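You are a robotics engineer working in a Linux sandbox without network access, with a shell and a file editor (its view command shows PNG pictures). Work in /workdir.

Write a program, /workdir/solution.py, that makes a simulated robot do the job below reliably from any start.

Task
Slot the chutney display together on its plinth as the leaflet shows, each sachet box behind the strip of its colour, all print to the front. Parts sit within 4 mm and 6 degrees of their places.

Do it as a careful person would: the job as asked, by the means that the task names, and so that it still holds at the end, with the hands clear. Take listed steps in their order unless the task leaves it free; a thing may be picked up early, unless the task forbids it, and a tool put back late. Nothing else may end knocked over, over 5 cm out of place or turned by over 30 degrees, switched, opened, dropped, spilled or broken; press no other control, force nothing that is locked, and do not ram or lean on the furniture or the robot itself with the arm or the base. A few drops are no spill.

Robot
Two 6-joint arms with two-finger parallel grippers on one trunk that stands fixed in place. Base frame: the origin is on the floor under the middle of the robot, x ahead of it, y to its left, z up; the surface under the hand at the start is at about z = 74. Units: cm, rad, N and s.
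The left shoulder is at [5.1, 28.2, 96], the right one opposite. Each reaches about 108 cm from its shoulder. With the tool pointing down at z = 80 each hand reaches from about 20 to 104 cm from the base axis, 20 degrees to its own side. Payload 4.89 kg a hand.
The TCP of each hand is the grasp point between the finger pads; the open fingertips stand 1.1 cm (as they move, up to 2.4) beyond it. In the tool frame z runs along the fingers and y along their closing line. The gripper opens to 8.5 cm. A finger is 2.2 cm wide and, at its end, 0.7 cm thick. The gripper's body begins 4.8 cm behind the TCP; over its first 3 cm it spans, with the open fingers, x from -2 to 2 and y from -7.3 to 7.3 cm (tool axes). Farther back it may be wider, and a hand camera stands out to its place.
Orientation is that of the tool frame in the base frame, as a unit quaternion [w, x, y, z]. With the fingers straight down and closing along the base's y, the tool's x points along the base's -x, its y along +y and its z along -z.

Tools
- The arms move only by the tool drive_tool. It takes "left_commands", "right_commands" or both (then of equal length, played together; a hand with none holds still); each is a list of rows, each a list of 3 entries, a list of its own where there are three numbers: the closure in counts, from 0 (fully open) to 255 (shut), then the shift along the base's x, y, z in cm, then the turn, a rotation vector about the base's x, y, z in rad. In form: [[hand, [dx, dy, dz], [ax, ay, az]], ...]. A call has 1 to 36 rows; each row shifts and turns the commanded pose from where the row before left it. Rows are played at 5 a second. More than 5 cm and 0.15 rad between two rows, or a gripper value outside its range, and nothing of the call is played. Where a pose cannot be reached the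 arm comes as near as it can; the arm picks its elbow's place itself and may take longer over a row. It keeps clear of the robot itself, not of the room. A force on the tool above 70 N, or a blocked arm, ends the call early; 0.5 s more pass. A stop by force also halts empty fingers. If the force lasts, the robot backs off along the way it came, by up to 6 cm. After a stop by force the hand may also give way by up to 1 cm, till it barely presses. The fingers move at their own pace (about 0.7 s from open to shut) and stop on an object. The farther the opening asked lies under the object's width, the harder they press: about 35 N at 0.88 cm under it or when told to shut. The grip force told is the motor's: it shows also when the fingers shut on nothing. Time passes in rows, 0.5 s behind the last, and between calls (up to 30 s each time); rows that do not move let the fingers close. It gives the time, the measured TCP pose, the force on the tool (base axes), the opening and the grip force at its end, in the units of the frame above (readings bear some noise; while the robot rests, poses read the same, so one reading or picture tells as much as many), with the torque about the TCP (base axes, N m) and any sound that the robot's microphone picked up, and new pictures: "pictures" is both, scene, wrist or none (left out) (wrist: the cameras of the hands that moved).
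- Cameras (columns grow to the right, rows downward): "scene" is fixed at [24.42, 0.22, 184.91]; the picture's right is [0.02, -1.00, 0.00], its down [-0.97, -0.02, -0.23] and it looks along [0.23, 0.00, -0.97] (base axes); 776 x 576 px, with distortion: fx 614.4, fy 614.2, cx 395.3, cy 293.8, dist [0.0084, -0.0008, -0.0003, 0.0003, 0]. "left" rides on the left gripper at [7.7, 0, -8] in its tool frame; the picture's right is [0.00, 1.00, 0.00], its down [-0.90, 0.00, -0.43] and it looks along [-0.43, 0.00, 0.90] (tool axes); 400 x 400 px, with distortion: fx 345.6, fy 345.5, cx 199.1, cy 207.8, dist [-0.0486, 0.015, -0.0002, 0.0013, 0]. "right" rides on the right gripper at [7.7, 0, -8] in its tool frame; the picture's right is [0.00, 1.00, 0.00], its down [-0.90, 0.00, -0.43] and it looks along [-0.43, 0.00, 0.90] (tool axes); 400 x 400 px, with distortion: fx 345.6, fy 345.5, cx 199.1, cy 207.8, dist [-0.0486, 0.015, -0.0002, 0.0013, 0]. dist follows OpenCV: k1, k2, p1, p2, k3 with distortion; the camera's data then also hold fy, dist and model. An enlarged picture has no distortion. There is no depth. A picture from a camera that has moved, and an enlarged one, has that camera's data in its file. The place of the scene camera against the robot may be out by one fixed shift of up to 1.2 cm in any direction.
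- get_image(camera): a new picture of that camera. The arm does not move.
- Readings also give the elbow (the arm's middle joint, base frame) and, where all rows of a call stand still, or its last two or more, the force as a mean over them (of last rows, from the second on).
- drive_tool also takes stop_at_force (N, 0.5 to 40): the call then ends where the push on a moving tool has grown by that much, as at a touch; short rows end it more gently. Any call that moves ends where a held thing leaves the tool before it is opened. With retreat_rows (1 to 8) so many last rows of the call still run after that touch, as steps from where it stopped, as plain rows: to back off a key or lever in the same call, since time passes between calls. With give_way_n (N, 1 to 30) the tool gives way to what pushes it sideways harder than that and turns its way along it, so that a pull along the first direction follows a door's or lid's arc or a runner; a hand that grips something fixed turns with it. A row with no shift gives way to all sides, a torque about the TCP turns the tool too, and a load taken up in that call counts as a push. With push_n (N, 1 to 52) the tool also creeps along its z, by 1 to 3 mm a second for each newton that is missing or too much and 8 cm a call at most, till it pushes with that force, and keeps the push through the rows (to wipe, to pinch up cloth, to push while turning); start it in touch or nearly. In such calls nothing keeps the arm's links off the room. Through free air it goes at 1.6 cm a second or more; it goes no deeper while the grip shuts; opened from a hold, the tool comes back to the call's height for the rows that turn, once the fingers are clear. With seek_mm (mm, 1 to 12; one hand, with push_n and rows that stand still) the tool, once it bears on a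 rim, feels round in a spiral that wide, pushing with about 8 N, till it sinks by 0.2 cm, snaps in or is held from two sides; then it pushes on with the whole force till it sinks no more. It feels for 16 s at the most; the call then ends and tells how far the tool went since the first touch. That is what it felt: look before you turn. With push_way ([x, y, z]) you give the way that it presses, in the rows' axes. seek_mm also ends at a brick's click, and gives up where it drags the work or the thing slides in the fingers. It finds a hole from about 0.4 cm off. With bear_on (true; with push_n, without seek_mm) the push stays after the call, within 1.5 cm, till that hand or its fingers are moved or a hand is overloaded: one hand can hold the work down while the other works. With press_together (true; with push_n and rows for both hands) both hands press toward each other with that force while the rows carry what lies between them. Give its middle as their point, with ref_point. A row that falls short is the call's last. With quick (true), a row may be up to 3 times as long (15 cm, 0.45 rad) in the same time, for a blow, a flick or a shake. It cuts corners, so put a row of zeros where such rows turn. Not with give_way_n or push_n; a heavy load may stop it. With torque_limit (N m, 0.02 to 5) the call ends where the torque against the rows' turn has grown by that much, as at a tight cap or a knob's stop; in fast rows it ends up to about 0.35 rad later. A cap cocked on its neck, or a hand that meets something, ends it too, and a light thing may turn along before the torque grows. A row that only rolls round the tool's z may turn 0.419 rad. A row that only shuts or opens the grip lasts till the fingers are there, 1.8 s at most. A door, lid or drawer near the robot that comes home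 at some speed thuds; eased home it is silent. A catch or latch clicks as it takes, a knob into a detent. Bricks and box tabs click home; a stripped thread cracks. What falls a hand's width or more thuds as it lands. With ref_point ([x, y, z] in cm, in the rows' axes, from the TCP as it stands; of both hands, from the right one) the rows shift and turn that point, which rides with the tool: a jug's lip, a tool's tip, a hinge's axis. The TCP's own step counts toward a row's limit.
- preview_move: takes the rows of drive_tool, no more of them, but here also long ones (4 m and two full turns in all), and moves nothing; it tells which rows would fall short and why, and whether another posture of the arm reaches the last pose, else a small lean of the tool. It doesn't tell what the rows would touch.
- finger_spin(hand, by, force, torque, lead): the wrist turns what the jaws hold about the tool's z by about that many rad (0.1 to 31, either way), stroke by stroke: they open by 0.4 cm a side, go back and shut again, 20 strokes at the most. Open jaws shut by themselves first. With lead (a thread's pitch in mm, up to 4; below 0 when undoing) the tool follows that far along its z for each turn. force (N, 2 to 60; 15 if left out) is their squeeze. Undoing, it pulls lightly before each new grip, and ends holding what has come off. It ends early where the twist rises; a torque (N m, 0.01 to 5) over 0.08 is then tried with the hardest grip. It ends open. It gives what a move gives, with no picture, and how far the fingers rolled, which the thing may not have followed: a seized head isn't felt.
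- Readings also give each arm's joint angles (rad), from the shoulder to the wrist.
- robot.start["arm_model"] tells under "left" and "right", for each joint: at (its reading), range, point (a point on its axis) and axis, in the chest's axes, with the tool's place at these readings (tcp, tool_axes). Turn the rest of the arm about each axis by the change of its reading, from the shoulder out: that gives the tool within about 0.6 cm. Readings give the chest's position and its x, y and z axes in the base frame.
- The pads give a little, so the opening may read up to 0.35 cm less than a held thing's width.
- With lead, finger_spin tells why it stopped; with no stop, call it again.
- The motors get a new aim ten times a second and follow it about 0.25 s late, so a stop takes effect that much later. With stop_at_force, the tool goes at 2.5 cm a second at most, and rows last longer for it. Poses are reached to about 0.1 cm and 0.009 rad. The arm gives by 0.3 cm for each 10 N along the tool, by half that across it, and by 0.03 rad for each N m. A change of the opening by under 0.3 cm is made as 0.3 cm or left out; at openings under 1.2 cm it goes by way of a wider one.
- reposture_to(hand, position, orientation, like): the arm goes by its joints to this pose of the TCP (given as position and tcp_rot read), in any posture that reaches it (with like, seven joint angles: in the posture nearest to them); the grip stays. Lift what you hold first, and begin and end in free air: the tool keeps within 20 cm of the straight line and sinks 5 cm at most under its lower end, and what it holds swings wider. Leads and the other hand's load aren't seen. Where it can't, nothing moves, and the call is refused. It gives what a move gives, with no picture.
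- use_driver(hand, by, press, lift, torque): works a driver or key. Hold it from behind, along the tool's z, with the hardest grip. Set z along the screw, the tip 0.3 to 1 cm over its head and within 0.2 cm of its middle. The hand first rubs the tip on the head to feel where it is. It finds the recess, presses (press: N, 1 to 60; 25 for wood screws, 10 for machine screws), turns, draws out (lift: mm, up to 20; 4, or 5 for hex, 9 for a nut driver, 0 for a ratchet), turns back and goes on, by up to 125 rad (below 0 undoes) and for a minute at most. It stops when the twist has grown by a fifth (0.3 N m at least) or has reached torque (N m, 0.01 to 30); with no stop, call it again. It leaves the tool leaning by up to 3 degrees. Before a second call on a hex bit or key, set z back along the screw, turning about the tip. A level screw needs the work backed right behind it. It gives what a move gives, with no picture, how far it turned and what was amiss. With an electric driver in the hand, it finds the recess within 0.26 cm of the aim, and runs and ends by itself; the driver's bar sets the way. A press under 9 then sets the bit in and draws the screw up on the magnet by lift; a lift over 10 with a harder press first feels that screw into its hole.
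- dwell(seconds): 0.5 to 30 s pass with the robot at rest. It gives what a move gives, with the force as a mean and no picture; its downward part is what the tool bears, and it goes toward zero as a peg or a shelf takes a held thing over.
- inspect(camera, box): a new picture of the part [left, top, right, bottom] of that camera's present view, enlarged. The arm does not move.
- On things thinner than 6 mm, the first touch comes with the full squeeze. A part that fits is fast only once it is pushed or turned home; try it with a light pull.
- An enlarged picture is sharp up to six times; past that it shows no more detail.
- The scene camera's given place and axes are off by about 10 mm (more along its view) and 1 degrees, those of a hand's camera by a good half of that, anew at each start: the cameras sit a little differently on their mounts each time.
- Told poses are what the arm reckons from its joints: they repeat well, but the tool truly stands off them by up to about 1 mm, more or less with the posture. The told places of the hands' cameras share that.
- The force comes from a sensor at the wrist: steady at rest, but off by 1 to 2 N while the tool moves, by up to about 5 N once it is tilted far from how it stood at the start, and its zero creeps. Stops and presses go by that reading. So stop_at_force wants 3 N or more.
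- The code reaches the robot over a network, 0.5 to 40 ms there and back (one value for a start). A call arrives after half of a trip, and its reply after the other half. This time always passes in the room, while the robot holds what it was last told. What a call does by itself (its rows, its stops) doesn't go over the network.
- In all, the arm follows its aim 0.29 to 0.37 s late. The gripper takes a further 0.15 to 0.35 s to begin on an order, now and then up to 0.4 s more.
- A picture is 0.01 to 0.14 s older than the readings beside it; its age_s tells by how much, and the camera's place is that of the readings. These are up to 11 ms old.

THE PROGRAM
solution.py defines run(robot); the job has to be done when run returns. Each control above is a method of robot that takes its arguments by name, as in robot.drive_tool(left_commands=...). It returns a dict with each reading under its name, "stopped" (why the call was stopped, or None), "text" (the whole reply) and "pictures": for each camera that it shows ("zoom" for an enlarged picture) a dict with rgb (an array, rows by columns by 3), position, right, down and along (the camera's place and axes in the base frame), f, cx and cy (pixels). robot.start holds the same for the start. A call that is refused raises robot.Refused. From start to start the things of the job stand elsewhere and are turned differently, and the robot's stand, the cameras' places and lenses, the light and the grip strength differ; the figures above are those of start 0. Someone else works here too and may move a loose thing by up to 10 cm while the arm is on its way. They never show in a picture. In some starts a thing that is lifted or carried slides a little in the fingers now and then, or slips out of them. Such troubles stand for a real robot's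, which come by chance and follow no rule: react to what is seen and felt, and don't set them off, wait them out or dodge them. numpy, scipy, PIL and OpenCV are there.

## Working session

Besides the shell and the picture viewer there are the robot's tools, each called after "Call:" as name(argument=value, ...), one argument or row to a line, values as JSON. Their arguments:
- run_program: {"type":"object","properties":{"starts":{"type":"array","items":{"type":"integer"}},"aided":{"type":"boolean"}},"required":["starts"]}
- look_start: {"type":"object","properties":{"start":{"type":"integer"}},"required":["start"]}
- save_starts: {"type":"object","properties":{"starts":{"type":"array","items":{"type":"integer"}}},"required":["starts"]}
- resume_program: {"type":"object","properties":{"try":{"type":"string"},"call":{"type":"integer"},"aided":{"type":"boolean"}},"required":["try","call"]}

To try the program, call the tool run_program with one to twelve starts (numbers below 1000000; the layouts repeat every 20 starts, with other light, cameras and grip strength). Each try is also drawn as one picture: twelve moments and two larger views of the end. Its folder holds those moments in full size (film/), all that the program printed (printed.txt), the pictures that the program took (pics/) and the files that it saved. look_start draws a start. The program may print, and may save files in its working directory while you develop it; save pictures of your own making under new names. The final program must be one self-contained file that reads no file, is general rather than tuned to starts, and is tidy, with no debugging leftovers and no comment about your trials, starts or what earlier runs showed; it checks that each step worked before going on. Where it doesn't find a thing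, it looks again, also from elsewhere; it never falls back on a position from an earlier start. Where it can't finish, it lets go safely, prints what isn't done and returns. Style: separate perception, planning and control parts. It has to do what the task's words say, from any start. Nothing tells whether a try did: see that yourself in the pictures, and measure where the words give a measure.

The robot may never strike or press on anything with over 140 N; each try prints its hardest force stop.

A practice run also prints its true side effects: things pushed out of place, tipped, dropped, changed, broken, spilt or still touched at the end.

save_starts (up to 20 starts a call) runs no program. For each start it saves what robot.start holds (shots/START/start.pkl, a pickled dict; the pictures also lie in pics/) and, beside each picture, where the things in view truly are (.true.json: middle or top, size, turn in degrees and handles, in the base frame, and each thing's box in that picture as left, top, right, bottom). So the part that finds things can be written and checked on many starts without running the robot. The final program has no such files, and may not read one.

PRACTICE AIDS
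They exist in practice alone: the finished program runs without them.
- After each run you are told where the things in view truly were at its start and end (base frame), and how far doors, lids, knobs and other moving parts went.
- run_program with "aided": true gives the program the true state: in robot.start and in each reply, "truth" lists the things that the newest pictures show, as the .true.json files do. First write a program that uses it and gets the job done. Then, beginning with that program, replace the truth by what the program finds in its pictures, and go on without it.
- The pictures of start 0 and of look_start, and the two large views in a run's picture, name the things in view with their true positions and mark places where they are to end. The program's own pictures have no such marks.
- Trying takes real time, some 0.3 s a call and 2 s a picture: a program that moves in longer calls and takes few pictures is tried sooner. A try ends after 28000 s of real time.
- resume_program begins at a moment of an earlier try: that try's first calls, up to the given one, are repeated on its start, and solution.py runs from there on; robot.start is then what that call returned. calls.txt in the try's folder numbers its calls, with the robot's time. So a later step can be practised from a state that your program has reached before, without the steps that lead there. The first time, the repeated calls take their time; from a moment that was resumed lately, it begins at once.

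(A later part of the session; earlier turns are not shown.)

```bash
cd /workdir && cat src/30_perception.py
```

```text
# ======================================================================================
# Perception
# ======================================================================================

# Ranges of hue (degrees) and saturation, once the table top is balanced to grey.
COLOURS = {
    "maroon": (-6, 18, 0.26, 0.56),
    "red": (-4, 14, 0.50, 1.1),
    "orange": (17, 30, 0.57, 1.1),
    "gold": (35, 52, 0.58, 1.1),
    "yellow": (43, 60, 0.66, 1.1),
    "green": (72, 155, 0.20, 1.1),
    "purple": (275, 345, 0.15, 1.1),
    "cream": (22, 62, 0.085, 0.27),
    "wood": (24, 44, 0.26, 0.58),
}
MIN_CONTRAST = 0.06
PIXEL_NOISE = 0.8


def table_tint(rgb):
    """The commonest nearly grey colour in a picture of the table."""
    pixels = rgb[::4, ::4].reshape(-1, 3) + 1.0
    pixels = pixels[(pixels.min(1) > 40) & (pixels.max(1) < 250)]
    chroma = np.log(pixels / pixels[:, [1]])
    middle = np.array([-0.05, 0.0, 0.1])
    for radius in (0.25, 0.15, 0.1, 0.07):
        distance = np.linalg.norm(chroma - middle, axis=1)
        middle = np.median(chroma[distance <= max(radius, np.percentile(distance, 5))], axis=0)
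    return np.exp(middle)


def colour_likeness(hsv, colour):
    hue_from, hue_to, sat_from, sat_to = COLOURS[colour]
    hue, saturation, value = cv2.split(hsv)
    hue_off = np.abs((hue - (hue_from + hue_to) / 2 + 180) % 360 - 180) - (hue_to - hue_from) / 2
    sat_off = np.maximum((sat_from - saturation) / (0.3 * sat_from), (saturation - sat_to) / 0.1)
    return np.clip(0.5 - hue_off / 8, 0, 1) * np.clip(0.5 - sat_off, 0, 1) * np.clip(value / 8 - 1, 0, 1)


def sample(image, pixels):
    """The image's values at an array (rows, columns, 2) of pixels."""
    pixels = pixels.astype(np.float32)
    return cv2.remap(image, pixels[..., 0], pixels[..., 1], cv2.INTER_CUBIC, borderMode=cv2.BORDER_REPLICATE)


def disc(radius):
    return cv2.getStructuringElement(cv2.MORPH_ELLIPSE, (2 * radius + 1,) * 2)


class Joint:
    """One link in a chain of poses. With a spread (3 shifts, 3 turns) a fit may change it."""

    def __init__(self, T, spread=None):
        self.T = T.copy()
        self.loosen(spread)

    def loosen(self, spread):
        """Takes the present value as what is expected, give or take the spread."""
        self.prior = self.T.copy()
        self.spread = None if spread is None else np.maximum(np.array(spread, float), 1e-5)


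def chain_pose(chain):
    T = np.eye(4)
    for joint in chain:
        T = T @ joint.T
    return T


class Body:
    """A shape of one colour at the end of a chain of poses. A holder may hide its foot."""

    def __init__(self, shape, colour, *chain, sunk=0.0, fallen=False):
        self.shape, self.colour, self.chain, self.fallen = shape, colour, chain, fallen
        self.exposed = shape.points[:, 2] > sunk if sunk else np.ones(len(shape.points), bool)

    @property
    def pose(self):
        return chain_pose(self.chain)

    @property
    def centre(self):
        return apply(self.pose, self.shape.centre)

    @property
    def corners(self):
        return apply(self.pose, self.shape.corners)


class View:
    """A picture of a hand camera. Its chain is the told pose and the error of the mount.

    The screens are the robot's own parts that may stand in the picture. Without a tint, the
    camera's colour cast is taken from the picture itself.
    """

    def __init__(self, picture, mount, screens=(), tint=None):
        self.focal = np.array([picture["f"], picture.get("fy", picture["f"])])
        self.middle = np.array([picture["cx"], picture["cy"]])
        self.lens = np.array([[self.focal[0], 0, self.middle[0]], [0, self.focal[1], self.middle[1]], [0, 0, 1]])
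        told = pose_from_axes(*(picture[key] for key in ("position", "right", "down", "along")))
        self.chain = (Joint(pose(told[:3, 3], turn_of(told))), mount)
        self.screens = list(screens)
        self.tint = table_tint(picture["rgb"]) if tint is None else tint
        image = cv2.GaussianBlur(picture["rgb"].astype(np.float32), (0, 0), 0.6) / np.float32(self.tint)
        self.size = np.array(image.shape[1::-1])
        if "dist" in picture:
            maps = cv2.initUndistortRectifyMap(self.lens, np.array(picture["dist"], float), None, self.lens,
                                               image.shape[1::-1], cv2.CV_32FC1)
            image = np.maximum(sample(image, np.dstack(maps)), 0)
        self.image = image
        self.hsv = cv2.cvtColor(cv2.GaussianBlur(image, (0, 0), 0.7), cv2.COLOR_RGB2HSV)
        self._likeness = {}

    @property
    def pose(self):
        return chain_pose(self.chain)

    @property
    def eye(self):
        return self.pose[:3, 3]

    def project(self, points):
        """Pixels of points in the base frame."""
        local = apply(inverse(self.pose), points)
        return self.middle + self.focal * local[..., :2] / np.maximum(local[..., 2:], 0.1)

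    def cast(self, pixels, height):
        """The points at this height that the pixels show."""
        rays = np.column_stack([(pixels - self.middle) / self.focal, np.ones(len(pixels))]) @ self.pose[:3, :3].T
        return self.eye + rays * (height - self.eye[2]) / np.minimum(rays[:, 2:], -0.05)

    def frames(self, pixels, margin=3):
        return np.all((pixels > margin) & (pixels < self.size - 1 - margin), axis=-1)

    def sees(self, points, bodies=()):
        """Which points are in the picture with neither a gripper nor one of the bodies before them."""
        seen = self.frames(self.project(points))
        for body in list(bodies) + self.screens:
            if seen.any():
                back = inverse(body.pose)
                seen[seen] = ~body.shape.hides(apply(back, points[seen]), apply(back, self.eye))
        return seen

    def likeness(self, colour):
        """How well each pixel fits the colour, from 0 to 1."""
        if colour not in self._likeness:
            self._likeness[colour] = colour_likeness(self.hsv, colour)
        return self._likeness[colour]


def facing_edges(shape, eye, focal, reach=0.5):
    """Which edge points face an eye given in the shape's frame, and which of them are on the outline."""
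    to_eye = eye - shape.points
    distance = np.linalg.norm(to_eye, axis=1)
    to_eye /= distance[:, None]
    facing = np.column_stack([(normal * to_eye).sum(1) for normal in (shape.first, shape.second)])
    outline = facing.min(1) <= 0
    keep = (facing.max(1) > 0) & (np.abs((shape.tangents * to_eye).sum(1)) < 0.96)
    # A crease is left out where the outline lies within a search's reach of it, in pixels.
    return keep & (outline | (facing.min(1) * shape.thickness * focal / distance > reach + 1)), outline


class Matches:
    """A body's visible edge points in one view, each paired with an edge found in the picture."""

    STEP = 0.5

    def __init__(self, view, body, scene, reach):
        self.view, self.body = view, body
        shape, T = body.shape, body.pose
        points = apply(T, shape.points)
        keep, outline = facing_edges(shape, apply(inverse(T), view.eye), view.focal[0], reach)
        keep &= body.exposed
        keep[keep] = view.sees(points[keep], [body] + [other for other in scene if other is not body])
        self.count = int(keep.sum())
        self.local = shape.points[keep]
        self.found = np.zeros(self.count, bool)
        self.pixels = view.project(points[keep])
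        along, outward = (view.project(apply(T, self.local + 0.05 * way[keep])) - self.pixels
                          for way in (shape.tangents, shape.first + shape.second))
        along /= np.maximum(np.linalg.norm(along, axis=1, keepdims=True), 1e-9)
        self.normals = along[:, ::-1] * (1, -1)
        self.normals[(self.normals * outward).sum(1) < 0] *= -1
        if self.count:
            self._find_edges(along, outline[keep, None], shape.painted[keep, None], reach)

    def _find_edges(self, along, outline, painted, reach):
        offsets = np.arange(-reach - 1.5, reach + 1.6, self.STEP)
        line = self.pixels[:, None] + offsets[:, None] * self.normals[:, None]
        profile = np.mean([sample(self.view.image, line + k * along[:, None]) for k in (-1.2, 0, 1.2)], axis=0)
        change = profile[:, 4:] - profile[:, :-4]
        slope = np.linalg.norm(change, axis=2) / (profile.mean(axis=(1, 2))[:, None] + 30)
        before, peak, after = slope[:, :-2], slope[:, 1:-1], slope[:, 2:]
        offsets, line = offsets[3:-3], line[:, 3:-3]
        inside, outside = (np.clip(sample(self.view.likeness(self.body.colour), line + k * self.normals[:, None]), 0, 1)
                           for k in (-2.2, 2.2))
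        possible = ~painted | (np.where(outline, inside, np.maximum(inside, outside)) > 0.15)
        typical = np.where(outline, inside * (1 - outside), np.minimum(inside, outside))
        merit = peak / (peak + 0.2) * (0.5 + typical) * np.exp(-(offsets / reach) ** 2)
        merit *= possible & (peak >= before) & (peak > after) & (peak > MIN_CONTRAST)
        best = merit.argmax(1)
        at = np.arange(self.count), best
        self.found = merit[at] > 0
        bend = np.minimum(before[at] - 2 * peak[at] + after[at], -1e-9)
        offset = offsets[best] + self.STEP * np.clip((before[at] - after[at]) / (2 * bend), -0.5, 0.5)
        self.pixels = self.pixels + offset[:, None] * self.normals
        self.trust = np.where(self.found, peak[at] / (peak[at] + 0.1), 0)

    def misfit(self, points=None):
        """How many pixels each edge point lies off its edge."""
        points = apply(self.body.pose, self.local) if points is None else points
        return ((self.view.project(points) - self.pixels) * self.normals).sum(1)

    @property
    def hits(self):
        pixels_per_cm = self.view.focal[0] / np.linalg.norm(apply(self.body.pose, self.local) - self.view.eye, axis=1)
        return int((self.found & (np.abs(self.misfit()) < np.maximum(1.2, 0.07 * pixels_per_cm))).sum())

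    def equations(self, columns, scale):
        """Normal equations for the free joints, with outliers weighed down."""
        points = apply(self.body.pose, self.local)
        misfit = self.misfit(points)
        slope = np.column_stack([(self.misfit(points + 0.01 * e) - misfit) / 0.01 for e in np.eye(3)])
        J = np.zeros((self.count, 6 * len(columns)))
        for chain, sign in ((self.body.chain, 1), (self.view.chain, -1)):
            for k, joint in enumerate(chain):
                if joint in columns:
                    F = chain_pose(chain[:k + 1])
                    turning = np.cross(points - F[:3, 3], slope)
                    J[:, columns[joint]] += sign * np.hstack([slope @ F[:3, :3], turning @ F[:3, :3]])
        weight = self.trust / (1 + (misfit / scale) ** 2) ** 2 / PIXEL_NOISE ** 2
        return J.T @ (J * weight[:, None]), J.T @ (misfit * weight)


def fit(views, bodies, scene=(), reaches=(4, 3, 2, 2), only=None):
    """Moves all free joints, or only the one, so that the bodies' edges lie on those in the views.

    Each round looks for edges within its reach, in pixels. The scene holds further bodies that
    may hide them. Returns the last round's matches.
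    """
    chains = [thing.chain for thing in list(views) + list(bodies)]
    free = dict.fromkeys(joint for chain in chains for joint in chain
                         if joint.spread is not None and only in (None, joint))
    columns = {joint: slice(6 * k, 6 * k + 6) for k, joint in enumerate(free)}
    scene = list(dict.fromkeys(list(bodies) + list(scene)))
    for reach in reaches:
        matches = [Matches(view, body, scene, reach) for view in views for body in bodies]
        for _ in range(3 if free else 0):
            H = np.diag(np.concatenate([joint.spread ** -2 for joint in free]))
            g = H @ np.concatenate([difference(joint.prior, joint.T) for joint in free])
            for match in matches:
                if match.count:
                    dH, dg = match.equations(columns, 0.6 * reach)
                    H, g = H + dH, g + dg
            step = -np.linalg.solve(H, g)
            for joint, column in columns.items():
                joint.T = joint.T @ pose(*step[column].reshape(2, 3))
    return matches


def support(matches, *bodies, view=None):
    """The share of the bodies' visible edge points that lie on edges, and their number."""
    own = [match for match in matches if match.body in bodies and view in (None, match.view)]
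    hits = sum(match.hits for match in own)
    return hits / max(1, sum(match.count for match in own)), hits


def follow_slide(views, body, scene):
    """Fits a body that may have slid or turned on the second joint of its chain. The first view shows it best."""
    joint, start = body.chain[1], body.chain[1].T
    results = []
    for turn in (None, 0, 0.2, -0.2, 0.45, -0.45):
        joint.T = start @ pose(turn=(0, turn or 0, 0))
        if turn is not None:
            fit(views[:1], [body], scene, (22, 16, 12, 9), only=joint)
            fit(views, [body], scene, (14, 10), only=joint)
        matches = fit(views, [body], scene, (7, 5, 3, 2), only=joint)
        results.append((support(matches, body)[0], joint.T))
        if results[-1][0] > 0.85:
            break
    if len(results) > 1: log("   hypotheses", np.array([r[0] for r in results]))  #DEV
    joint.T = max(results, key=lambda result: result[0])[1]


def fit_with_display(views, body, display, scene):
    """Fits the display and a body by it, first each alone and then both together."""
    fit(views, display, scene + [body], (7, 5, 3))
    follow_slide(views, body, scene)
    return fit(views, display + [body], scene, (4, 3, 2, 2))


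def edge_maps(view, colour, slack):
    """For 8 directions, how near each pixel is to an edge of that direction beside the colour."""
    image = np.log(cv2.GaussianBlur(view.image, (0, 0), 0.8) + 25)
    gx, gy = (cv2.Sobel(image, cv2.CV_32F, *order) / 8 for order in ((1, 0), (0, 1)))
    xx, yy, xy = (gx * gx).sum(2), (gy * gy).sum(2), (gx * gy).sum(2)
    direction = np.arctan2(2 * xy, xx - yy) / 2
    strength = np.clip(np.sqrt(xx + yy) / 0.05 - 0.3, 0, 1) * cv2.dilate(view.likeness(colour), disc(3))
    maps = []
    for k in range(8):
        response = cv2.GaussianBlur(strength * np.cos(direction - k * np.pi / 8) ** 12, (0, 0), 1.0)
        graded = (cv2.dilate(response, disc(slack)) + cv2.dilate(response, disc(slack // 2))) / 2
        maps.append(np.pad(graded, 1))
    return np.array(maps, np.float32)


def candidates(view, pattern, slack=5, count=8):
    """Likely poses of a body that lies like the pattern, anywhere and turned any way."""
    shape, colour, rest = pattern.shape, pattern.colour, pattern.pose
    anchor = apply(rest, shape.anchor)
    mask = cv2.morphologyEx((view.likeness(colour) > 0.4).astype(np.uint8), cv2.MORPH_OPEN, disc(1))
    spots = view.cast(np.argwhere(cv2.dilate(mask, disc(2))[::2, ::2])[:, ::-1] * 2.0, anchor[2])
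    pitch = 0.12 * slack
    spots = np.unique(np.round(spots[:, :2] / pitch), axis=0) * pitch
    spots = spots[np.linalg.norm(spots - view.eye[:2], axis=1) < 55]
    maps = edge_maps(view, colour, slack)
    camera = view.lens @ inverse(view.pose)[:3]
    tiles = np.floor(spots / 10)
    found = []
    for tile in np.unique(tiles, axis=0):
        group = spots[(tiles == tile).all(1)]
        middle = group.mean(0)
        moves = ((group - middle) @ camera[:, :2].T).astype(np.float32)
        for yaw in np.arange(-np.pi, np.pi, 0.014 * slack):
            T = upright(*middle, 0, yaw) @ shifted(rest, (-anchor[0], -anchor[1], 0))
            keep = facing_edges(shape, apply(inverse(T), view.eye), view.focal[0])[0]
            keep = np.flatnonzero(keep & shape.painted & pattern.exposed)
            keep = keep[np.linspace(0, len(keep) - 1, 60).astype(int)]
            points = apply(T, shape.points[keep])
            along = view.project(points + 0.05 * shape.tangents[keep] @ T[:3, :3].T) - view.project(points)
            bins = np.round(np.arctan2(-along[:, 0], along[:, 1]) * 8 / np.pi).astype(int) % 8
            rays = moves[:, None] + (points @ camera[:, :3].T + camera[:, 3]).astype(np.float32)
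            pixels = np.clip(rays[..., :2] / np.maximum(rays[..., 2:], 1) + 1.5, 0, view.size + 1).astype(int)
            scores = maps[bins, pixels[..., 1], pixels[..., 0]].mean(1)
            for best in np.argsort(-scores)[:3]:
                found.append((scores[best], shifted(T, (*(group[best] - middle), 0))))
    poses = []
    for score, T in sorted(found, key=lambda entry: -entry[0]):
        if score < 0.2 or len(poses) == count:
            break
        if not any(same_spot(shape, T, other, 1.2) for other in poses):
            poses.append(T)
    return poses


def same_spot(shape, first, second, margin):
    """Whether the shape fills the same room at both poses, whichever way round."""
    a, b = apply(first, shape.corners), apply(second, shape.corners)
    if shape is RIB:
        return np.linalg.norm(a - b, axis=1).max() < margin
    return np.linalg.norm(a[:, None] - b, axis=2).min(1).max() < margin


def coverage(view, body, scene):
    """The share of the body's visible painted surface near its edges that has its colour."""
    shape = body.shape
    rim, normals = np.vstack([shape.points] * 2), np.vstack([shape.first, shape.second])
    points = rim - 0.15 * np.vstack([shape.second, shape.first])
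    facing = ((apply(inverse(body.pose), view.eye) - points) * normals).sum(1) > 0
    points = apply(body.pose, points[facing & shape.paint(*points.T) & np.tile(body.exposed, 2)])
    points = points[view.sees(points, set(scene) | {body})]
    if not len(points):
        return 0.0
    return float(np.mean(sample(cv2.dilate(view.likeness(body.colour), disc(1)), view.project(points)[None]) > 0.3))


def print_share(view, body, scene):
    """The share of print on the long face that the view sees, and whether that is the face towards -y.

    None where the view shows too little of either face.
    """
    x0, x1, z0, z1 = body.shape.print_area
    eye = apply(inverse(body.pose), view.eye) - (0, 0, (z0 + z1) / 2)
    front = eye[1] < 0
    face = body.shape.prisms[0]
    x, z = np.meshgrid(np.linspace(x0, x1, 90), np.linspace(z0, z1, 14))
    y = face.lower[1] if front else face.upper[1]
    points = apply(body.pose, np.column_stack([x.ravel(), np.full(x.size, y), z.ravel()]))
    seen = view.sees(points, scene)
    if abs(eye[1]) < 0.22 * np.linalg.norm(eye) or seen.mean() < 0.4:
        return None
    colours = np.log(np.maximum(sample(view.image, view.project(points[seen])[None])[0], 0) + 10)
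    chroma = colours - colours.mean(1, keepdims=True)
    plain = np.median(chroma, axis=0)
    odd = np.linalg.norm(chroma - plain, axis=1) > 0.05 + 0.3 * np.linalg.norm(plain)
    return float(odd.mean()), front


def lies_loose(shape):
    """How far a first guess at the pose of a part that stands somewhere may be out."""
    lean = 0.002 if shape in (TREAD, BOX) else 0.04 if shape is FLAG else 0.02
    return [1.0, 1.0, 0.08, lean, 0.02 if shape is FLAG else 0.002, 0.1]


def confirmed(views, matches, body, scene):
    """Whether each view bears the fitted body out by its edges and its colour."""
    for view in views:
        share, hits = support(matches, body, view=view)
        if share < 0.6 or hits < 15 or coverage(view, body, scene) < 0.72:
            return False
    return True


def well_shown(view, body):
    """Whether most of the body is in the picture, and more of it than an edge."""
    shape = body.shape
    eye = unit(apply(inverse(body.pose), view.eye) - shape.centre)
    size = shape.upper - shape.lower
    breadth = np.abs(eye) @ (size.prod() / size) / size.max()
    return breadth > 1.2 and view.sees(apply(body.pose, shape.points[shape.painted])).mean() > 0.75


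def stored(part, T):
    """A loose body of this part's sort in its holder."""
    return Body(part.kind.shape, part.colour, Joint(T, lies_loose(part.kind.shape)), sunk=part.kind.sunk)


def held(part, tool, in_hand):
    """The part as a body between the pads, where it may slide and swing."""
    slide = (0.5, 0.015, 0.5, 0.03 if part.kind is TREADS else 0.006, 0.05, 0.005)
    shape = SQUEEZED_BOX if part.kind is BOXES else part.kind.shape
    return Body(shape, part.colour, Joint(tool), Joint(np.eye(4), slide), Joint(in_hand))


def find(view, wanted, table, scene):
    """The bodies that the view shows and that are not in the scene yet, the clearest first.

    wanted lists parts, each with how many of its sort there are at the most.
    """
    guesses = {stored(part, T): most for part, most in wanted
               for T in candidates(view, stored(part, upright(0, 0, table + part.kind.rest)), count=8 * most)}
    found, rating = [], {}
    while True:
        known = list(scene) + found
        for guess in list(guesses):
            if guess not in rating:
                matches = fit([view], [guess], known, (7, 5, 3, 2))
                share, hits = support(matches, guess)
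                good = hits > 35 and well_shown(view, guess) and confirmed([view], matches, guess, known)
                rating[guess] = share * (1 - 10 / hits) if good else 0
            alike = sum(other.shape is guess.shape and other.colour == guess.colour for other in found)
            if alike >= guesses[guess] or any(overlaps(guess, other) for other in known):
                del guesses[guess]
        best = max(guesses, key=rating.get, default=None)
        if best is None or rating[best] < 0.68:
            return found
        found.append(best)
        rating = {guess: rating[guess] for guess in guesses if np.linalg.norm(guess.centre - best.centre) > 20}


def overlaps(first, second):
    """Whether two bodies claim the same room."""
    if np.linalg.norm(first.centre - second.centre) > first.shape.radius + second.shape.radius:
        return False
    points = apply(inverse(second.pose) @ first.pose, first.shape.points)
    return np.mean(second.shape.distance(points) < 0.6) > 0.15


def face_plinth_forward(views, plinth):
    """Turns the plinth's pose round if its flag hole shows at the opposite corner."""
    holes = np.array([[apply(plinth.pose @ turn, (FLAG_HOLE[0] + dx, FLAG_HOLE[1], PLINTH_TOP - 0.1))
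                       for dx in (0, -2.2)] for turn in (np.eye(4), HALF_TURN)])
    darkening = np.zeros(2)
    for view in views:
        brightness = sample(view.hsv[..., 2], view.project(holes))
        darkening += view.sees(holes[:, 0]) * (1 - brightness[:, 0] / np.maximum(brightness[:, 1], 1))
    log("   hole", darkening)  #DEV
    if darkening[1] > darkening[0]:
        plinth.chain[0].T = plinth.pose @ HALF_TURN


def calibrate(views, mount, plinth):
    """Fits a camera's mount and the plinth to views from all round, the last of them from close by.

    Returns whether they agree.
    """
    mount.loosen([0.8, 0.8, 1.5, 0.02, 0.02, 0.02])
    plinth.chain[0].loosen([2, 2, 0.5, 0.0005, 0.0005, 0.1])
    fit(views[:-1], [plinth], reaches=(30, 24, 18, 14, 10, 8, 6, 4, 3))
    for view in views:
        view.chain[0].loosen([0.04] * 3 + [0.0008] * 3)
    matches = fit(views, [plinth], reaches=(8, 5, 3, 2, 2))
    dump("calibrate", views[-1:], matches); log("   support", ["%.2f/%d" % support(matches, plinth, view=v) for v in views], [pose6(inverse(v.chain[0].prior) @ v.chain[0].T)[:19] for v in views])  #DEV
    agreed = all(support(matches, plinth, view=view)[0] > 0.65 for view in views)
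    mount.loosen(None)
    face_plinth_forward(views, plinth)
    return agreed


def find_plinth(view, table):
    """The plinth as a camera that is not calibrated yet shows it, or None."""
    rated = []
    for T in candidates(view, Body(PLINTH, "maroon", Joint(upright(0, 0, table))), slack=9, count=4):
        guess = Body(PLINTH, "maroon", Joint(T, [2, 2, 2, 0.02, 0.02, 0.1]))
        share, hits = support(fit([view], [guess], reaches=(16, 12, 8, 5, 3, 2)), guess)
        if share > 0.7 and hits > 150:
            rated.append((share * hits, guess.pose))
    if not rated:
        return None
    T = max(rated, key=lambda entry: entry[0])[1]
    return Body(PLINTH, "maroon", Joint(upright(*T[:2, 3], table, yaw_of(T))))


def follow_display(view, display):
    """Moves the display, plinth first, to where the view shows it. Returns whether it does show it."""
    joint = display[0].chain[0]
    rated = [(0.7, False, joint.T)]
    for T in candidates(view, display[0], slack=9, count=6):
        joint.T = T if T[:3, 0] @ rated[0][2][:3, 0] > 0 else T @ HALF_TURN
        joint.loosen([2, 2, 0.05, 0.0005, 0.0005, 0.1])
        share, hits = support(fit([view], display, reaches=(16, 12, 8, 5, 3, 2), only=joint), *display)
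        rated.append((share * (hits > 150), True, joint.T))
    _, found, joint.T = max(rated, key=lambda entry: entry[0])
    return found


def refit(views, bodies, scene, reaches):
    """Measures loose bodies anew. Returns those that the views bear out; the others keep their poses."""
    for body in bodies:
        body.chain[0].loosen(lies_loose(body.shape))
    matches = fit(views, bodies, scene, reaches)
    dump("refit", views, matches); log("   support", ["%.2f/%d/%.2f" % (*support(matches, b, view=v), coverage(v, b, scene)) for b in bodies for v in views])  #DEV
    found = [body for body in bodies if confirmed(views, matches, body, scene)]
    for body in bodies:
        if body not in found:
            body.chain[0].T = body.chain[0].prior
    return found


def face_print_forward(view, body, scene):
    """Turns the body's pose round if its print is on the face towards +y. Returns whether it could tell."""
    seen = print_share(view, body, scene)
    log("   print", seen)  #DEV
    if seen is None:
        return False
    share, front = seen
    if (share > 0.04) != front and body.shape is not FLAG:
        body.chain[0].T = body.pose @ HALF_TURN
    return True


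def sits(body, place):
    """Whether the body is at the place, well within what the job allows.

    The flag goes by its foot. A squeezed box shows its height less well than the rest.
    """
    shape, T = body.shape, inverse(place) @ body.pose
    height = 0.6 if shape is SQUEEZED_BOX else 0.28
    foot = shape.points[shape.points[:, 2] < 0.01]
    middle = foot.mean(0) if shape is FLAG else shape.centre
    return (np.linalg.norm((apply(T, middle) - middle)[:2]) < 0.3
            and np.abs(apply(T, foot)[:, 2]).max() < height and np.linalg.norm(turn_of(T)) < np.radians(4))
```

```bash
cd /workdir && cat src/35_fallen.py src/40_planning.py src/50_control.py
```

```text
# ---- Parts that have fallen ----

ANY_PLAY = (0.6, 0.6, 0.6, 0.06, 0.06, 0.06)


def unexplained(view, colour, scene, table):
    """For each pixel: 1 where it has the colour and no known body accounts for that, -1 where it lacks it."""
    mask = cv2.morphologyEx((view.likeness(colour) > 0.4).astype(np.uint8), cv2.MORPH_CLOSE, disc(3))
    known = np.zeros_like(mask)
    alike = [body for body in scene if body.colour == colour]
    known[rows, columns] = ~view.sees(view.cast(np.column_stack([columns, rows]), table), alike)
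    return np.where(mask, 1.0 - cv2.dilate(known, disc(2)), -1.0).astype(np.float32)


class Silhouettes:
    """Rates poses of a part near a spot by how much unexplained colour they cover in some views."""

    SPAN = (56, 56, 26)  # of the room that is searched, in cells of 1 cm

    def __init__(self, views, part, scene, spot):
        self.views, self.shape = views, part.kind.shape
        self.corner = spot - np.array(self.SPAN) * (0.5, 0.5, 0)
        self.cells = self.corner + np.indices(self.SPAN).reshape(3, -1).T + 0.5
        self.visible = [view.sees(self.cells, scene) for view in views]
        self.worth = [unexplained(view, part.colour, scene, spot[2]) for view in views]
        solid = self.shape.prisms[0]
        self.middle = (solid.lower + solid.upper) / 2
        points, areas = np.array(list(solid.patches(0.7 if self.shape is FLAG else 1.2))).transpose(1, 0, 2)
        coloured = areas[:, 1] > -1e-6 if self.shape is BOX else np.ones(len(points), bool)
        self.points, self.areas = points[coloured], areas[coloured]

    def _worth_at(self, k, points):
        pixels = np.clip(self.views[k].project(points) + 0.5, 0, self.views[k].size - 1).astype(int)
        return self.worth[k][pixels[..., 1], pixels[..., 0]]

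    def likely_cells(self):
        """The cells that show the colour in the most views."""
        votes = sum(visible * self._worth_at(k, self.cells) for k, visible in enumerate(self.visible))
        return self.cells[votes >= min(votes.max(), 0.7 * len(self.views))]

    def rate(self, middles, turns):
        """Scores poses, each given by the middle of the coloured solid and a rotation."""
        back = turns.as_matrix().transpose(0, 2, 1)
        points = middles[:, None] + (self.points - self.middle) @ back
        cells = np.ravel_multi_index((points - self.corner).astype(int).T, self.SPAN, mode="clip").T
        scores = 0
        for k, view in enumerate(self.views):
            eyes = np.einsum("nij,nj->ni", back, view.eye - middles)
            facing = eyes @ self.areas.T - ((self.points - self.middle) * self.areas).sum(1)
            worth = np.where(self.visible[k][cells], self._worth_at(k, points), -0.05)
            scores += (np.maximum(facing, 0) * worth).sum(1) / np.linalg.norm(eyes, axis=1) ** 3
        lowest = middles[:, 2] + ((self.shape.corners - self.middle) @ back)[..., 2].min(1)
        return scores - 0.01 * np.maximum(self.corner[2] - 0.7 - lowest, 0)

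    def search(self, last):
        """The best poses, found by improving random ones. Half of these are the last known pose, toppled."""
        rng = np.random.default_rng(0)
        count, brood = 4000, 30
        toppled = (Rotation.from_rotvec(rng.normal(0, (0.05, 0.05, 0.2), (count // 2, 3)))
                   * Rotation.from_matrix(last[:3, :3])
                   * Rotation.from_rotvec(rng.uniform(-2, 2, (count // 2, 1)) * (1, 0, 0)))
        turns = Rotation.concatenate([toppled, Rotation.from_quat(rng.normal(size=(count // 2, 4)))])
        middles = rng.choice(self.likely_cells(), count)
        scores = self.rate(middles, turns)
        for keep, step in zip([40] * 4 + [16] * 6 + [6] * 12, np.geomspace(2.0, 0.1, 22)):
            parents = np.repeat(np.argsort(-scores)[:keep], brood)
            noise = rng.normal(0, step, (len(parents), 6)) * (rng.random((len(parents), 6)) < 0.5)
            noise[::brood] = 0
            middles = middles[parents] + noise[:, :3]
            turns = turns[parents] * Rotation.from_rotvec(noise[:, 3:] * (0.2, 0.1, 0.1))
            scores = self.rate(middles, turns)
            best = scores.reshape(keep, brood).argmax(1) + brood * np.arange(keep)
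            middles, turns, scores = middles[best], turns[best], scores[best]
        log("   silhouettes", 1000 * np.sort(scores)[::-1])  #DEV
        return [pose(middles[k], turns[k].as_rotvec()) @ pose(-self.middle) for k in np.argsort(-scores)]


def twins(shape):
    """The turns of a shape that leave the silhouette of its coloured solid about the same."""
    if shape is RIB:
        return [np.eye(4)]
    solid = shape.prisms[0]
    middle = (solid.lower + solid.upper) / 2
    count = 12 if shape is FLAG else 2
    return [pose(middle, (0, 2 * np.pi * k / count, 0)) @ flip @ pose(-middle)
            for k in range(count) for flip in (np.eye(4), HALF_TURN)]


def print_agrees(views, body, scene):
    """From 1, where the views show print on the body's front only, to -1, where they show it on its back."""
    if body.shape.print_area is None or body.shape is FLAG:
        return 0
    seen = [print_share(view, body, scene) for view in views]
    votes = [1 if (share > 0.04) == front else -1 for share, front in filter(None, seen)]
    return np.mean(votes) if votes else 0


def levelled(body, levels):
    """The body laid flat on the face that is nearly at the bottom, and on the nearest of these levels if one is near."""
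    T, shape = body.pose, body.shape
    axis = np.abs(T[2, :3]).argmax()
    middle = body.centre
    T = pose(middle, np.cross(T[:3, axis] * np.sign(T[2, axis]), UP)) @ pose(-middle) @ T
    drop = min(np.array(levels) - apply(T, shape.corners)[:, 2].min(), key=abs)
    play = np.r_[ANY_PLAY[:3], np.where(np.arange(3) == axis, ANY_PLAY[3:], 0.002)]
    if abs(drop) < 0.35:
        T, play[axis] = raised(T, drop), 0.01
    return Body(shape, body.colour, Joint(T, play))


def locate(views, part, last, scene, spot):
    """The body of a part that lies any way up near a spot on the table, or None. last is its last known pose."""
    shape = part.kind.shape
    poses = []
    for T in Silhouettes(views, part, scene, spot).search(last):
        if len(poses) < 2 and not any(same_spot(shape, T, other, 1.5) for other in poses):
            poses.append(T)

    def evidence(guess, reaches):
        matches = fit(views, [guess], scene, reaches)
        return sum(2 * match.hits - match.count for match in matches), support(matches, guess)[0]

    guesses = [Body(shape, part.colour, Joint(T @ twin, ANY_PLAY)) for T in poses for twin in twins(shape)]
    guesses = sorted(guesses, key=lambda guess: evidence(guess, (12, 8)), reverse=True)[:6]
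    rated = []
    for free in guesses:
        free.chain[0].loosen(ANY_PLAY)
        for level in (False, True):
            guess = levelled(free, spot[2] + np.array([0, STAND_TOP, PLINTH_TOP])) if level else free
            weight, share = evidence(guess, (7, 5, 3, 2))
            cover = np.median([coverage(view, guess, scene) for view in views])
            turned = np.linalg.norm(difference(last, guess.pose)[3:])
            log("      guess %.2f/%d cover %.2f print %.1f turned %.1f" % (share, weight, cover, print_agrees(views, guess, scene), turned), guess.centre, level)  #DEV
            if share > 0.65 and weight > 50 and cover > 0.7:
                likelihood = 1 + 0.2 * print_agrees(views, guess, scene) + 0.08 * (level - turned)
                rated.append((weight * likelihood, guess))
    if not rated:
        return None
    return Body(shape, part.colour, Joint(max(rated, key=lambda entry: entry[0])[1].pose), fallen=True)


# ======================================================================================
# Planning
# ======================================================================================

FULLY_OPEN = 8.53
POINTING_DOWN = pose(turn=(0, np.pi, 0))
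CAMERA_PLACE = np.array([7.7, 0.0, -8.0])
CAMERA_SLANT = np.radians(25.5)  # between the camera's line of sight and the fingers
CAMERA = Shape([block((6.3, 10.5), (-2.0, 2.0), (-12.0, -6.8))], spacing=1.0)
HOVER = 1.5  # a part is lined up this far over where it first touches the display
DRIVE_STEP = np.array([0.1, 0.1, 0.1, np.radians(0.5)])  # of x, y, z and heading


def finger_reach(opening):
    """How far the fingertips stand beyond the TCP."""
    return np.interp(opening, (3.5, 4.6, 5.8, FULLY_OPEN), (2.4, 2.25, 2.0, 1.2))


@functools.lru_cache(maxsize=None)
def gripper_shape(opening):
    """The gripper in the tool frame."""
    pad, tip = opening / 2, finger_reach(opening)
    knuckle, level = min(6.4 + 0.3 * pad, 7.2), -6.0 - 0.6 * pad
    finger = np.array([(pad, tip), (pad + 0.65, tip), (pad + 0.7, tip - 0.55), (pad + 1.3, tip - 0.7),
                       (pad + 1.3, tip - 3.6), (pad, tip - 3.6)])
    link = np.array([(pad, tip - 3.6), (pad + 1.3, tip - 3.6), (pad + 3.0, tip - 4.3), (knuckle, level),
                     (knuckle, level - 0.8), (3.5, -9.5), (0.4, -8.0)])
    prisms = [Prism(outline * (side, 1), 0, -half, half)
              for outline, half in ((finger, 1.1), (link, 1.95)) for side in (1, -1)]
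    return Shape(prisms + [block((-2, 2), (-3, 3), (-7.5, -4.8)), block((-3.8, 3.8), (-4.3, 4.3), (-26, -7.5))])


def tool_pose(position, heading=0.0, tilt=(0.0, 0.0)):
    """The tool pointing down with its camera looking along the heading, then tilted about a level axis."""
    return pose(position, (*tilt, 0)) @ upright(0, 0, 0, heading) @ POINTING_DOWN


def tool_angles(T):
    """The heading and the tilt of a tool pose, as one array."""
    axis = np.cross(-UP, T[:3, 2])
    tilt = axis / max(np.linalg.norm(axis), 1e-9) * np.arccos(np.clip(-T[2, 2], -1, 1))
    return np.r_[yaw_of(pose(turn=-tilt) @ T @ POINTING_DOWN), tilt[:2]]


def viewpoint(target, heading, slant, distance, floor):
    """The tool pose whose camera looks at the target, slanted from the vertical along the heading.

    It stands farther off than the distance where the fingers would else be lower than the floor.
    """
    across = np.array([np.sin(heading), -np.cos(heading)])
    T = tool_pose((0, 0, 0), heading, across * (slant - CAMERA_SLANT))
    sight = np.array([np.sin(slant) * np.cos(heading), np.sin(slant) * np.sin(heading), -np.cos(slant)])
    from_camera = -T[:3, :3] @ CAMERA_PLACE
    distance = max(distance, (floor + 2 - target[2] - from_camera[2]) / np.cos(slant))
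    return shifted(T, target - distance * sight + from_camera)


def inspection_poses(body, floor):
    """Tool poses that show a part's top and one of its long faces, best first."""
    heading = wrap(2 * yaw_of(body.pose) + np.pi) / 2
    choices = ((0, 22), (0, 16), (0, -20), (40, 25), (-40, 25), (90, 10), (-90, 10))
    return [viewpoint(body.centre, heading + np.radians(turn), np.radians(slant), 34, floor) for turn, slant in choices]


def watching_poses(side, part, place, plinth_yaw, floor):
    """Tool poses from which the arm on this side sees a part go into its place, best first."""
    target = apply(place, part.kind.shape.centre * (1, 1, 0.6)) + 0.5 * part.kind.entry * UP
    slant = np.radians(58 if part.kind in (HEADERS, FLAGS) else 50)
    angles = (72, 85, 95) if part.kind is RIBS else (48, 60, 72, 85)
    return [viewpoint(target, plinth_yaw + np.pi / 2 - side * np.radians(angle), slant - steeper, distance, floor)
            for distance, steeper in ((42, 0), (48, 0), (38, 0.2)) for angle in angles]


@dataclass
class Grasp:
    tool: np.ndarray     # the tool's pose
    in_hand: np.ndarray  # the part's pose in the tool frame once it is gripped
    opening: float
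    room: float = 0.0    # between the hand and the nearest other part


def grip_pose(kind, camera_end, lean=0.0):
    """The tool's pose in the part's frame, with the camera over its +x (1) or -x (-1) end.

    The lean is about the part's length, through the fingertips.
    """
    x, y, z = kind.grip
    tips = pose((x * camera_end if x < 0 else x, y, z), (lean, 0, 0))
    return tips @ pose_from_axes(finger_reach(kind.width) * UP, (camera_end, 0, 0), (0, -camera_end, 0), -UP)


def grip_depth(kind):
    """How far the part stands up between the fingers."""
    return (STEP_HEIGHTS[-1] + BOARD if kind is RIBS else kind.shape.upper[2]) - kind.grip[2]


def room_for_hand(tool, opening, obstacles):
    shapes = (gripper_shape(opening), CAMERA)
    return min([gap(shape, tool, body.shape, body.pose) for body in obstacles for shape in shapes], default=np.inf)


def plan_grasps(kind, body, place, obstacles, side):
    """Ways for the arm on this side to take the body from above and set it at the place, best first.

    Of those with room enough, the plainest comes first, with the camera away from the other arm.
    """
    ways = [(round(kind.width + 2.2, 1), 0, 0)]  # opening, step aside, lean
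    if kind is BOXES:
        ways = [(3.9, 0, 0)] + [(3.3, aside, 0) for aside in (0, -0.1, 0.1)]
    elif kind is TREADS:
        ways = [(5.9, 0, 0)] + [(5.4, 0, lean) for lean in (0, 0.1, -0.1)]
    rated = []
    for rank, (opening, aside, lean) in enumerate(ways):
        for end in (1, -1):
            grip = grip_pose(kind, end, lean)
            tool = body.pose @ pose((0, aside, 0)) @ grip
            if max(abs(tool_angles(T)[0]) for T in (tool, place @ grip)) < np.radians(160):
                grasp = Grasp(tool, inverse(grip), opening, room_for_hand(tool, opening, obstacles))
                inward = side * (place @ grip)[1, 0] < -0.5
                rated.append(((-min(grasp.room, 0.3), rank, inward), grasp))
    return [grasp for _, grasp in sorted(rated, key=lambda entry: entry[0])]


def crowds(board, strip):
    """Whether a taller board leaves the hand no room to take the strip."""
    return room_for_hand(strip.pose @ grip_pose(STRIPS, 1), 2.7, [board]) < 0.3


def way_in(kind):
    """The poses, relative to its place, by which a part goes in: from where it hovers to just below its seat.

    A tread comes down well in front of the next step and is then moved back. A rib has little
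    play along its groove. So it goes in by its front corner, well inside the groove, is slid up
    to the groove's end and only then is levelled.
    """
    if kind is not RIBS:
        front = -0.6 if kind is TREADS else 0
        return [pose((0, y, z)) for y, z in ((front, kind.entry + HOVER), (0, kind.entry + 0.5), (0, -0.1))]
    corner = np.array([RIB.lower[0], 0, 0])
    stages = ((0.25, HOVER, 2.5), (0.25, 0.5, 2.5), (0.25, -0.55, 2.5), (-0.15, -0.55, 2.5), (-0.15, -0.55, 0),
              (0, -0.1 - kind.entry, 0))
    return [pose(corner + (x, 0, kind.entry + z), (0, -np.radians(tip), 0)) @ pose(-corner) for x, z, tip in stages]


def highest_near(start, end, radius, obstacles):
    """The highest point of the obstacles within a radius of a level path."""
    way = end[:2] - start[:2]
    highest = -np.inf
    for body in obstacles:
        points = apply(body.pose, body.shape.points)
        share = np.clip((points[:, :2] - start[:2]) @ way / max(way @ way, 1e-9), 0, 1)
        near = np.linalg.norm(points[:, :2] - start[:2] - share[:, None] * way, axis=1) < radius
        highest = points[near, 2].max(initial=highest)
    return highest


def route(start, goal, height):
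    """Poses that lead up to the height, across at no less than that, and down to the goal."""
    return [raised(T, max(height - T[2, 3], 0)) for T in (start, goal)] + [goal]


def up_and_over(start, goal):
    """The route that makes its level move at the height of its higher end."""
    return route(start, goal, max(start[2, 3], goal[2, 3]))


def whole_steps(start, goal):
    """The tool pose nearest to the goal whose position and heading lie whole steps of the drive from the start's."""
    a, b = (np.r_[T[:3, 3], tool_angles(T)] for T in (start, goal))
    b[:4] = a[:4] + np.round((b - a)[:4] / DRIVE_STEP) * DRIVE_STEP
    return tool_pose(b[:3], b[3], b[4:])


def steps_between(start, goal, pace, turn):
    """Tool poses from start to goal, at most `pace` and `turn` apart; the heading never passes the wrist's limit."""
    a, b = (np.r_[T[:3, 3], tool_angles(T)] for T in (start, goal))
    count = int(np.ceil(max(np.linalg.norm((b - a)[:3]) / pace, np.linalg.norm((b - a)[3:]) / turn) - 1e-6))
    return [tool_pose(p[:3], p[3], p[4:]) for p in np.linspace(a, b, count + 1)[1:]]


# ======================================================================================
# Control
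# ======================================================================================

TRAVEL, CARRY, APPROACH, CREEP = 4.5, 3.0, 0.5, 0.25  # cm a row
COUNTS_PER_CM = 255 / FULLY_OPEN
MOST_ROWS = 36


class Setback(Exception):
    """A step did not work out."""


class OutOfReach(Setback):
    """An arm cannot get to where a step needs it."""


@dataclass
class Load:
    """A part in the hand."""
    part: Part
    body: Body        # rides with the tool
    home: np.ndarray  # where it was taken from

    @property
    def in_hand(self):
        return chain_pose(self.body.chain[1:])


class Arm:
    """One arm with its gripper and its camera. Both arms share the dict of readings."""

    def __init__(self, robot, readings, name):
        self.robot, self.readings, self.name = robot, readings, name
        self.side = 1 if name == "left" else -1
        self.aim = self.pose
        self.closure = 0
        self.load, self.lost_hold = None, False
        self.mount = Joint(np.eye(4))
        self.tint = None
        self.first_view = View(robot.start["pictures"][name], self.mount)
        self.first_pose = self.pose

    @property
    def pose(self):
        w, x, y, z = self.readings[f"{self.name}_tcp_rot"]
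        return pose(self.readings[f"{self.name}_position"], Rotation.from_quat([x, y, z, w]).as_rotvec())

    @property
    def width(self):
        return self.readings[f"{self.name}_width"]

    @property
    def force(self):
        return np.array(self.readings[f"{self.name}_contact_force"])

    def holds(self, width):
        """Whether the fingers press on something this wide."""
        pressing = self.readings[f"{self.name}_grip_force"] > 2 and not self.lost_hold
        return pressing and -min(0.3, 0.6 * width) < self.width - width < 0.3

    def check_load(self):
        """Makes sure that the load is still held, and takes its body along to where the tool is."""
        if not self.holds(self.load.part.kind.width):
            raise Setback("it slipped out of the fingers")
        self.load.body.chain[0].T = self.pose

    def carrying(self, in_hand, goal):
        """The tool pose that brings a held part's foot to the goal's with no further turn."""
        return shifted(self.aim, (goal - self.pose @ in_hand)[:3, 3])

    def _rows(self, goals, pace, turn):
        rows, last = [], self.aim
        for goal in goals:
            for step in steps_between(last, whole_steps(last, goal), pace, turn):
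                rows.append([self.closure, (step - last)[:3, 3].tolist(), turn_of(step @ inverse(last)).tolist()])
                last = step
        return rows, last

    def _still(self, count):
        return [[self.closure, [0, 0, 0], [0, 0, 0]]] * count

    def _play(self, rows, **options):
        for first in range(0, len(rows), MOST_ROWS):
            try:
                reply = self.robot.drive_tool(**{f"{self.name}_commands": rows[first:first + MOST_ROWS]}, **options)
            except self.robot.Refused as refusal:
                raise Setback(f"a move was refused ({refusal})")
            self.readings.update(reply)
            if reply["stopped"]:
                self.lost_hold |= "left the tool" in reply["stopped"]
                log(self.name, "stopped:", reply["stopped"][:70], reply[f"{self.name}_position"], reply[f"{self.name}_contact_force"], self.width)  #DEV
                return False
        return True

    def can_reach(self, goals):
        rows, _ = self._rows(goals, pace=60, turn=0.8)
        return not rows or "short" not in self.robot.preview_move(**{f"{self.name}_commands": rows})["text"]

    def move(self, goals, pace=TRAVEL, guard=None):
        """Goes through the poses, stopping at a touch of `guard` N. Returns whether it got to the last."""
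        rows, last = self._rows(goals, pace, turn=0.12)
        if not rows:
            return True
        finished = self._play(rows + self._still(2), **({"stop_at_force": guard} if guard else {}))
        miss = difference(last, self.pose)
        shift, turn = np.linalg.norm(miss[:3]), np.linalg.norm(miss[3:])
        # The tilt is carried on from the command, so that the drive's rounding of it does not add up.
        sent, reached = tool_angles(last), tool_angles(self.pose)
        log("   tilt", np.degrees(sent - reached), finished)  #DEV
        tilt = sent[1:] if np.linalg.norm((sent - reached)[1:]) < DRIVE_STEP[3] else reached[1:]
        self.aim = tool_pose(self.pose[:3, 3], reached[0], tilt)
        return finished and shift < 0.6 and turn < 0.03

    def feel_in(self, force):
        """Presses down and feels round in a small spiral for the opening."""
        self._play(self._still(2), push_n=force, push_way=[0, 0, -1], seek_mm=3)
        log("feel", self.readings["text"][:self.readings["text"].find("time")][:300].replace("\n", " "), self.pose[:3, 3] - self.aim[:3, 3])  #DEV
        self.aim = pose(self.pose[:3, 3]) @ pose(turn=turn_of(self.aim))

    def go(self, goals, pace=TRAVEL):
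        """A move through free air, which has to arrive."""
        if not self.move(goals, pace):
            raise Setback(f"the {self.name} arm did not get where it was sent")

    def set_opening(self, opening):
        closure = int(np.clip(round((FULLY_OPEN - opening) * COUNTS_PER_CM), 0, 255))
        if closure != self.closure:
            self.closure, self.lost_hold = closure, False
            self._play(self._still(2))

    def wait(self, seconds):
        self.readings.update(self.robot.dwell(seconds=seconds))

    def outline(self):
        """The gripper as a body that may hide things."""
        return Body(gripper_shape(round(max(self.width, 0), 1)), None, Joint(self.pose))

    def picture(self, points=None):
        """A new picture, enlarged on the points if these fill only a part of it."""
        if points is not None:
            pixels = self.first_view.project(apply(self.first_pose @ inverse(self.pose), points))
            size = self.first_view.size
            half = max(np.ptp(pixels, axis=0).max() / 2 + 18, 70)
            if half < 0.43 * size.min():
                middle = np.clip((pixels.min(0) + pixels.max(0)) / 2, half, size - half)
                box = [int(value) for value in np.r_[middle - half, middle + half]]
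                return truth_note(self.robot.inspect(camera=self.name, box=box))["pictures"]["zoom"]  #DEV
                return self.robot.inspect(camera=self.name, box=box)["pictures"]["zoom"]
        return truth_note(self.robot.get_image(camera=self.name))["pictures"][self.name]  #DEV
        return self.robot.get_image(camera=self.name)["pictures"][self.name]
```

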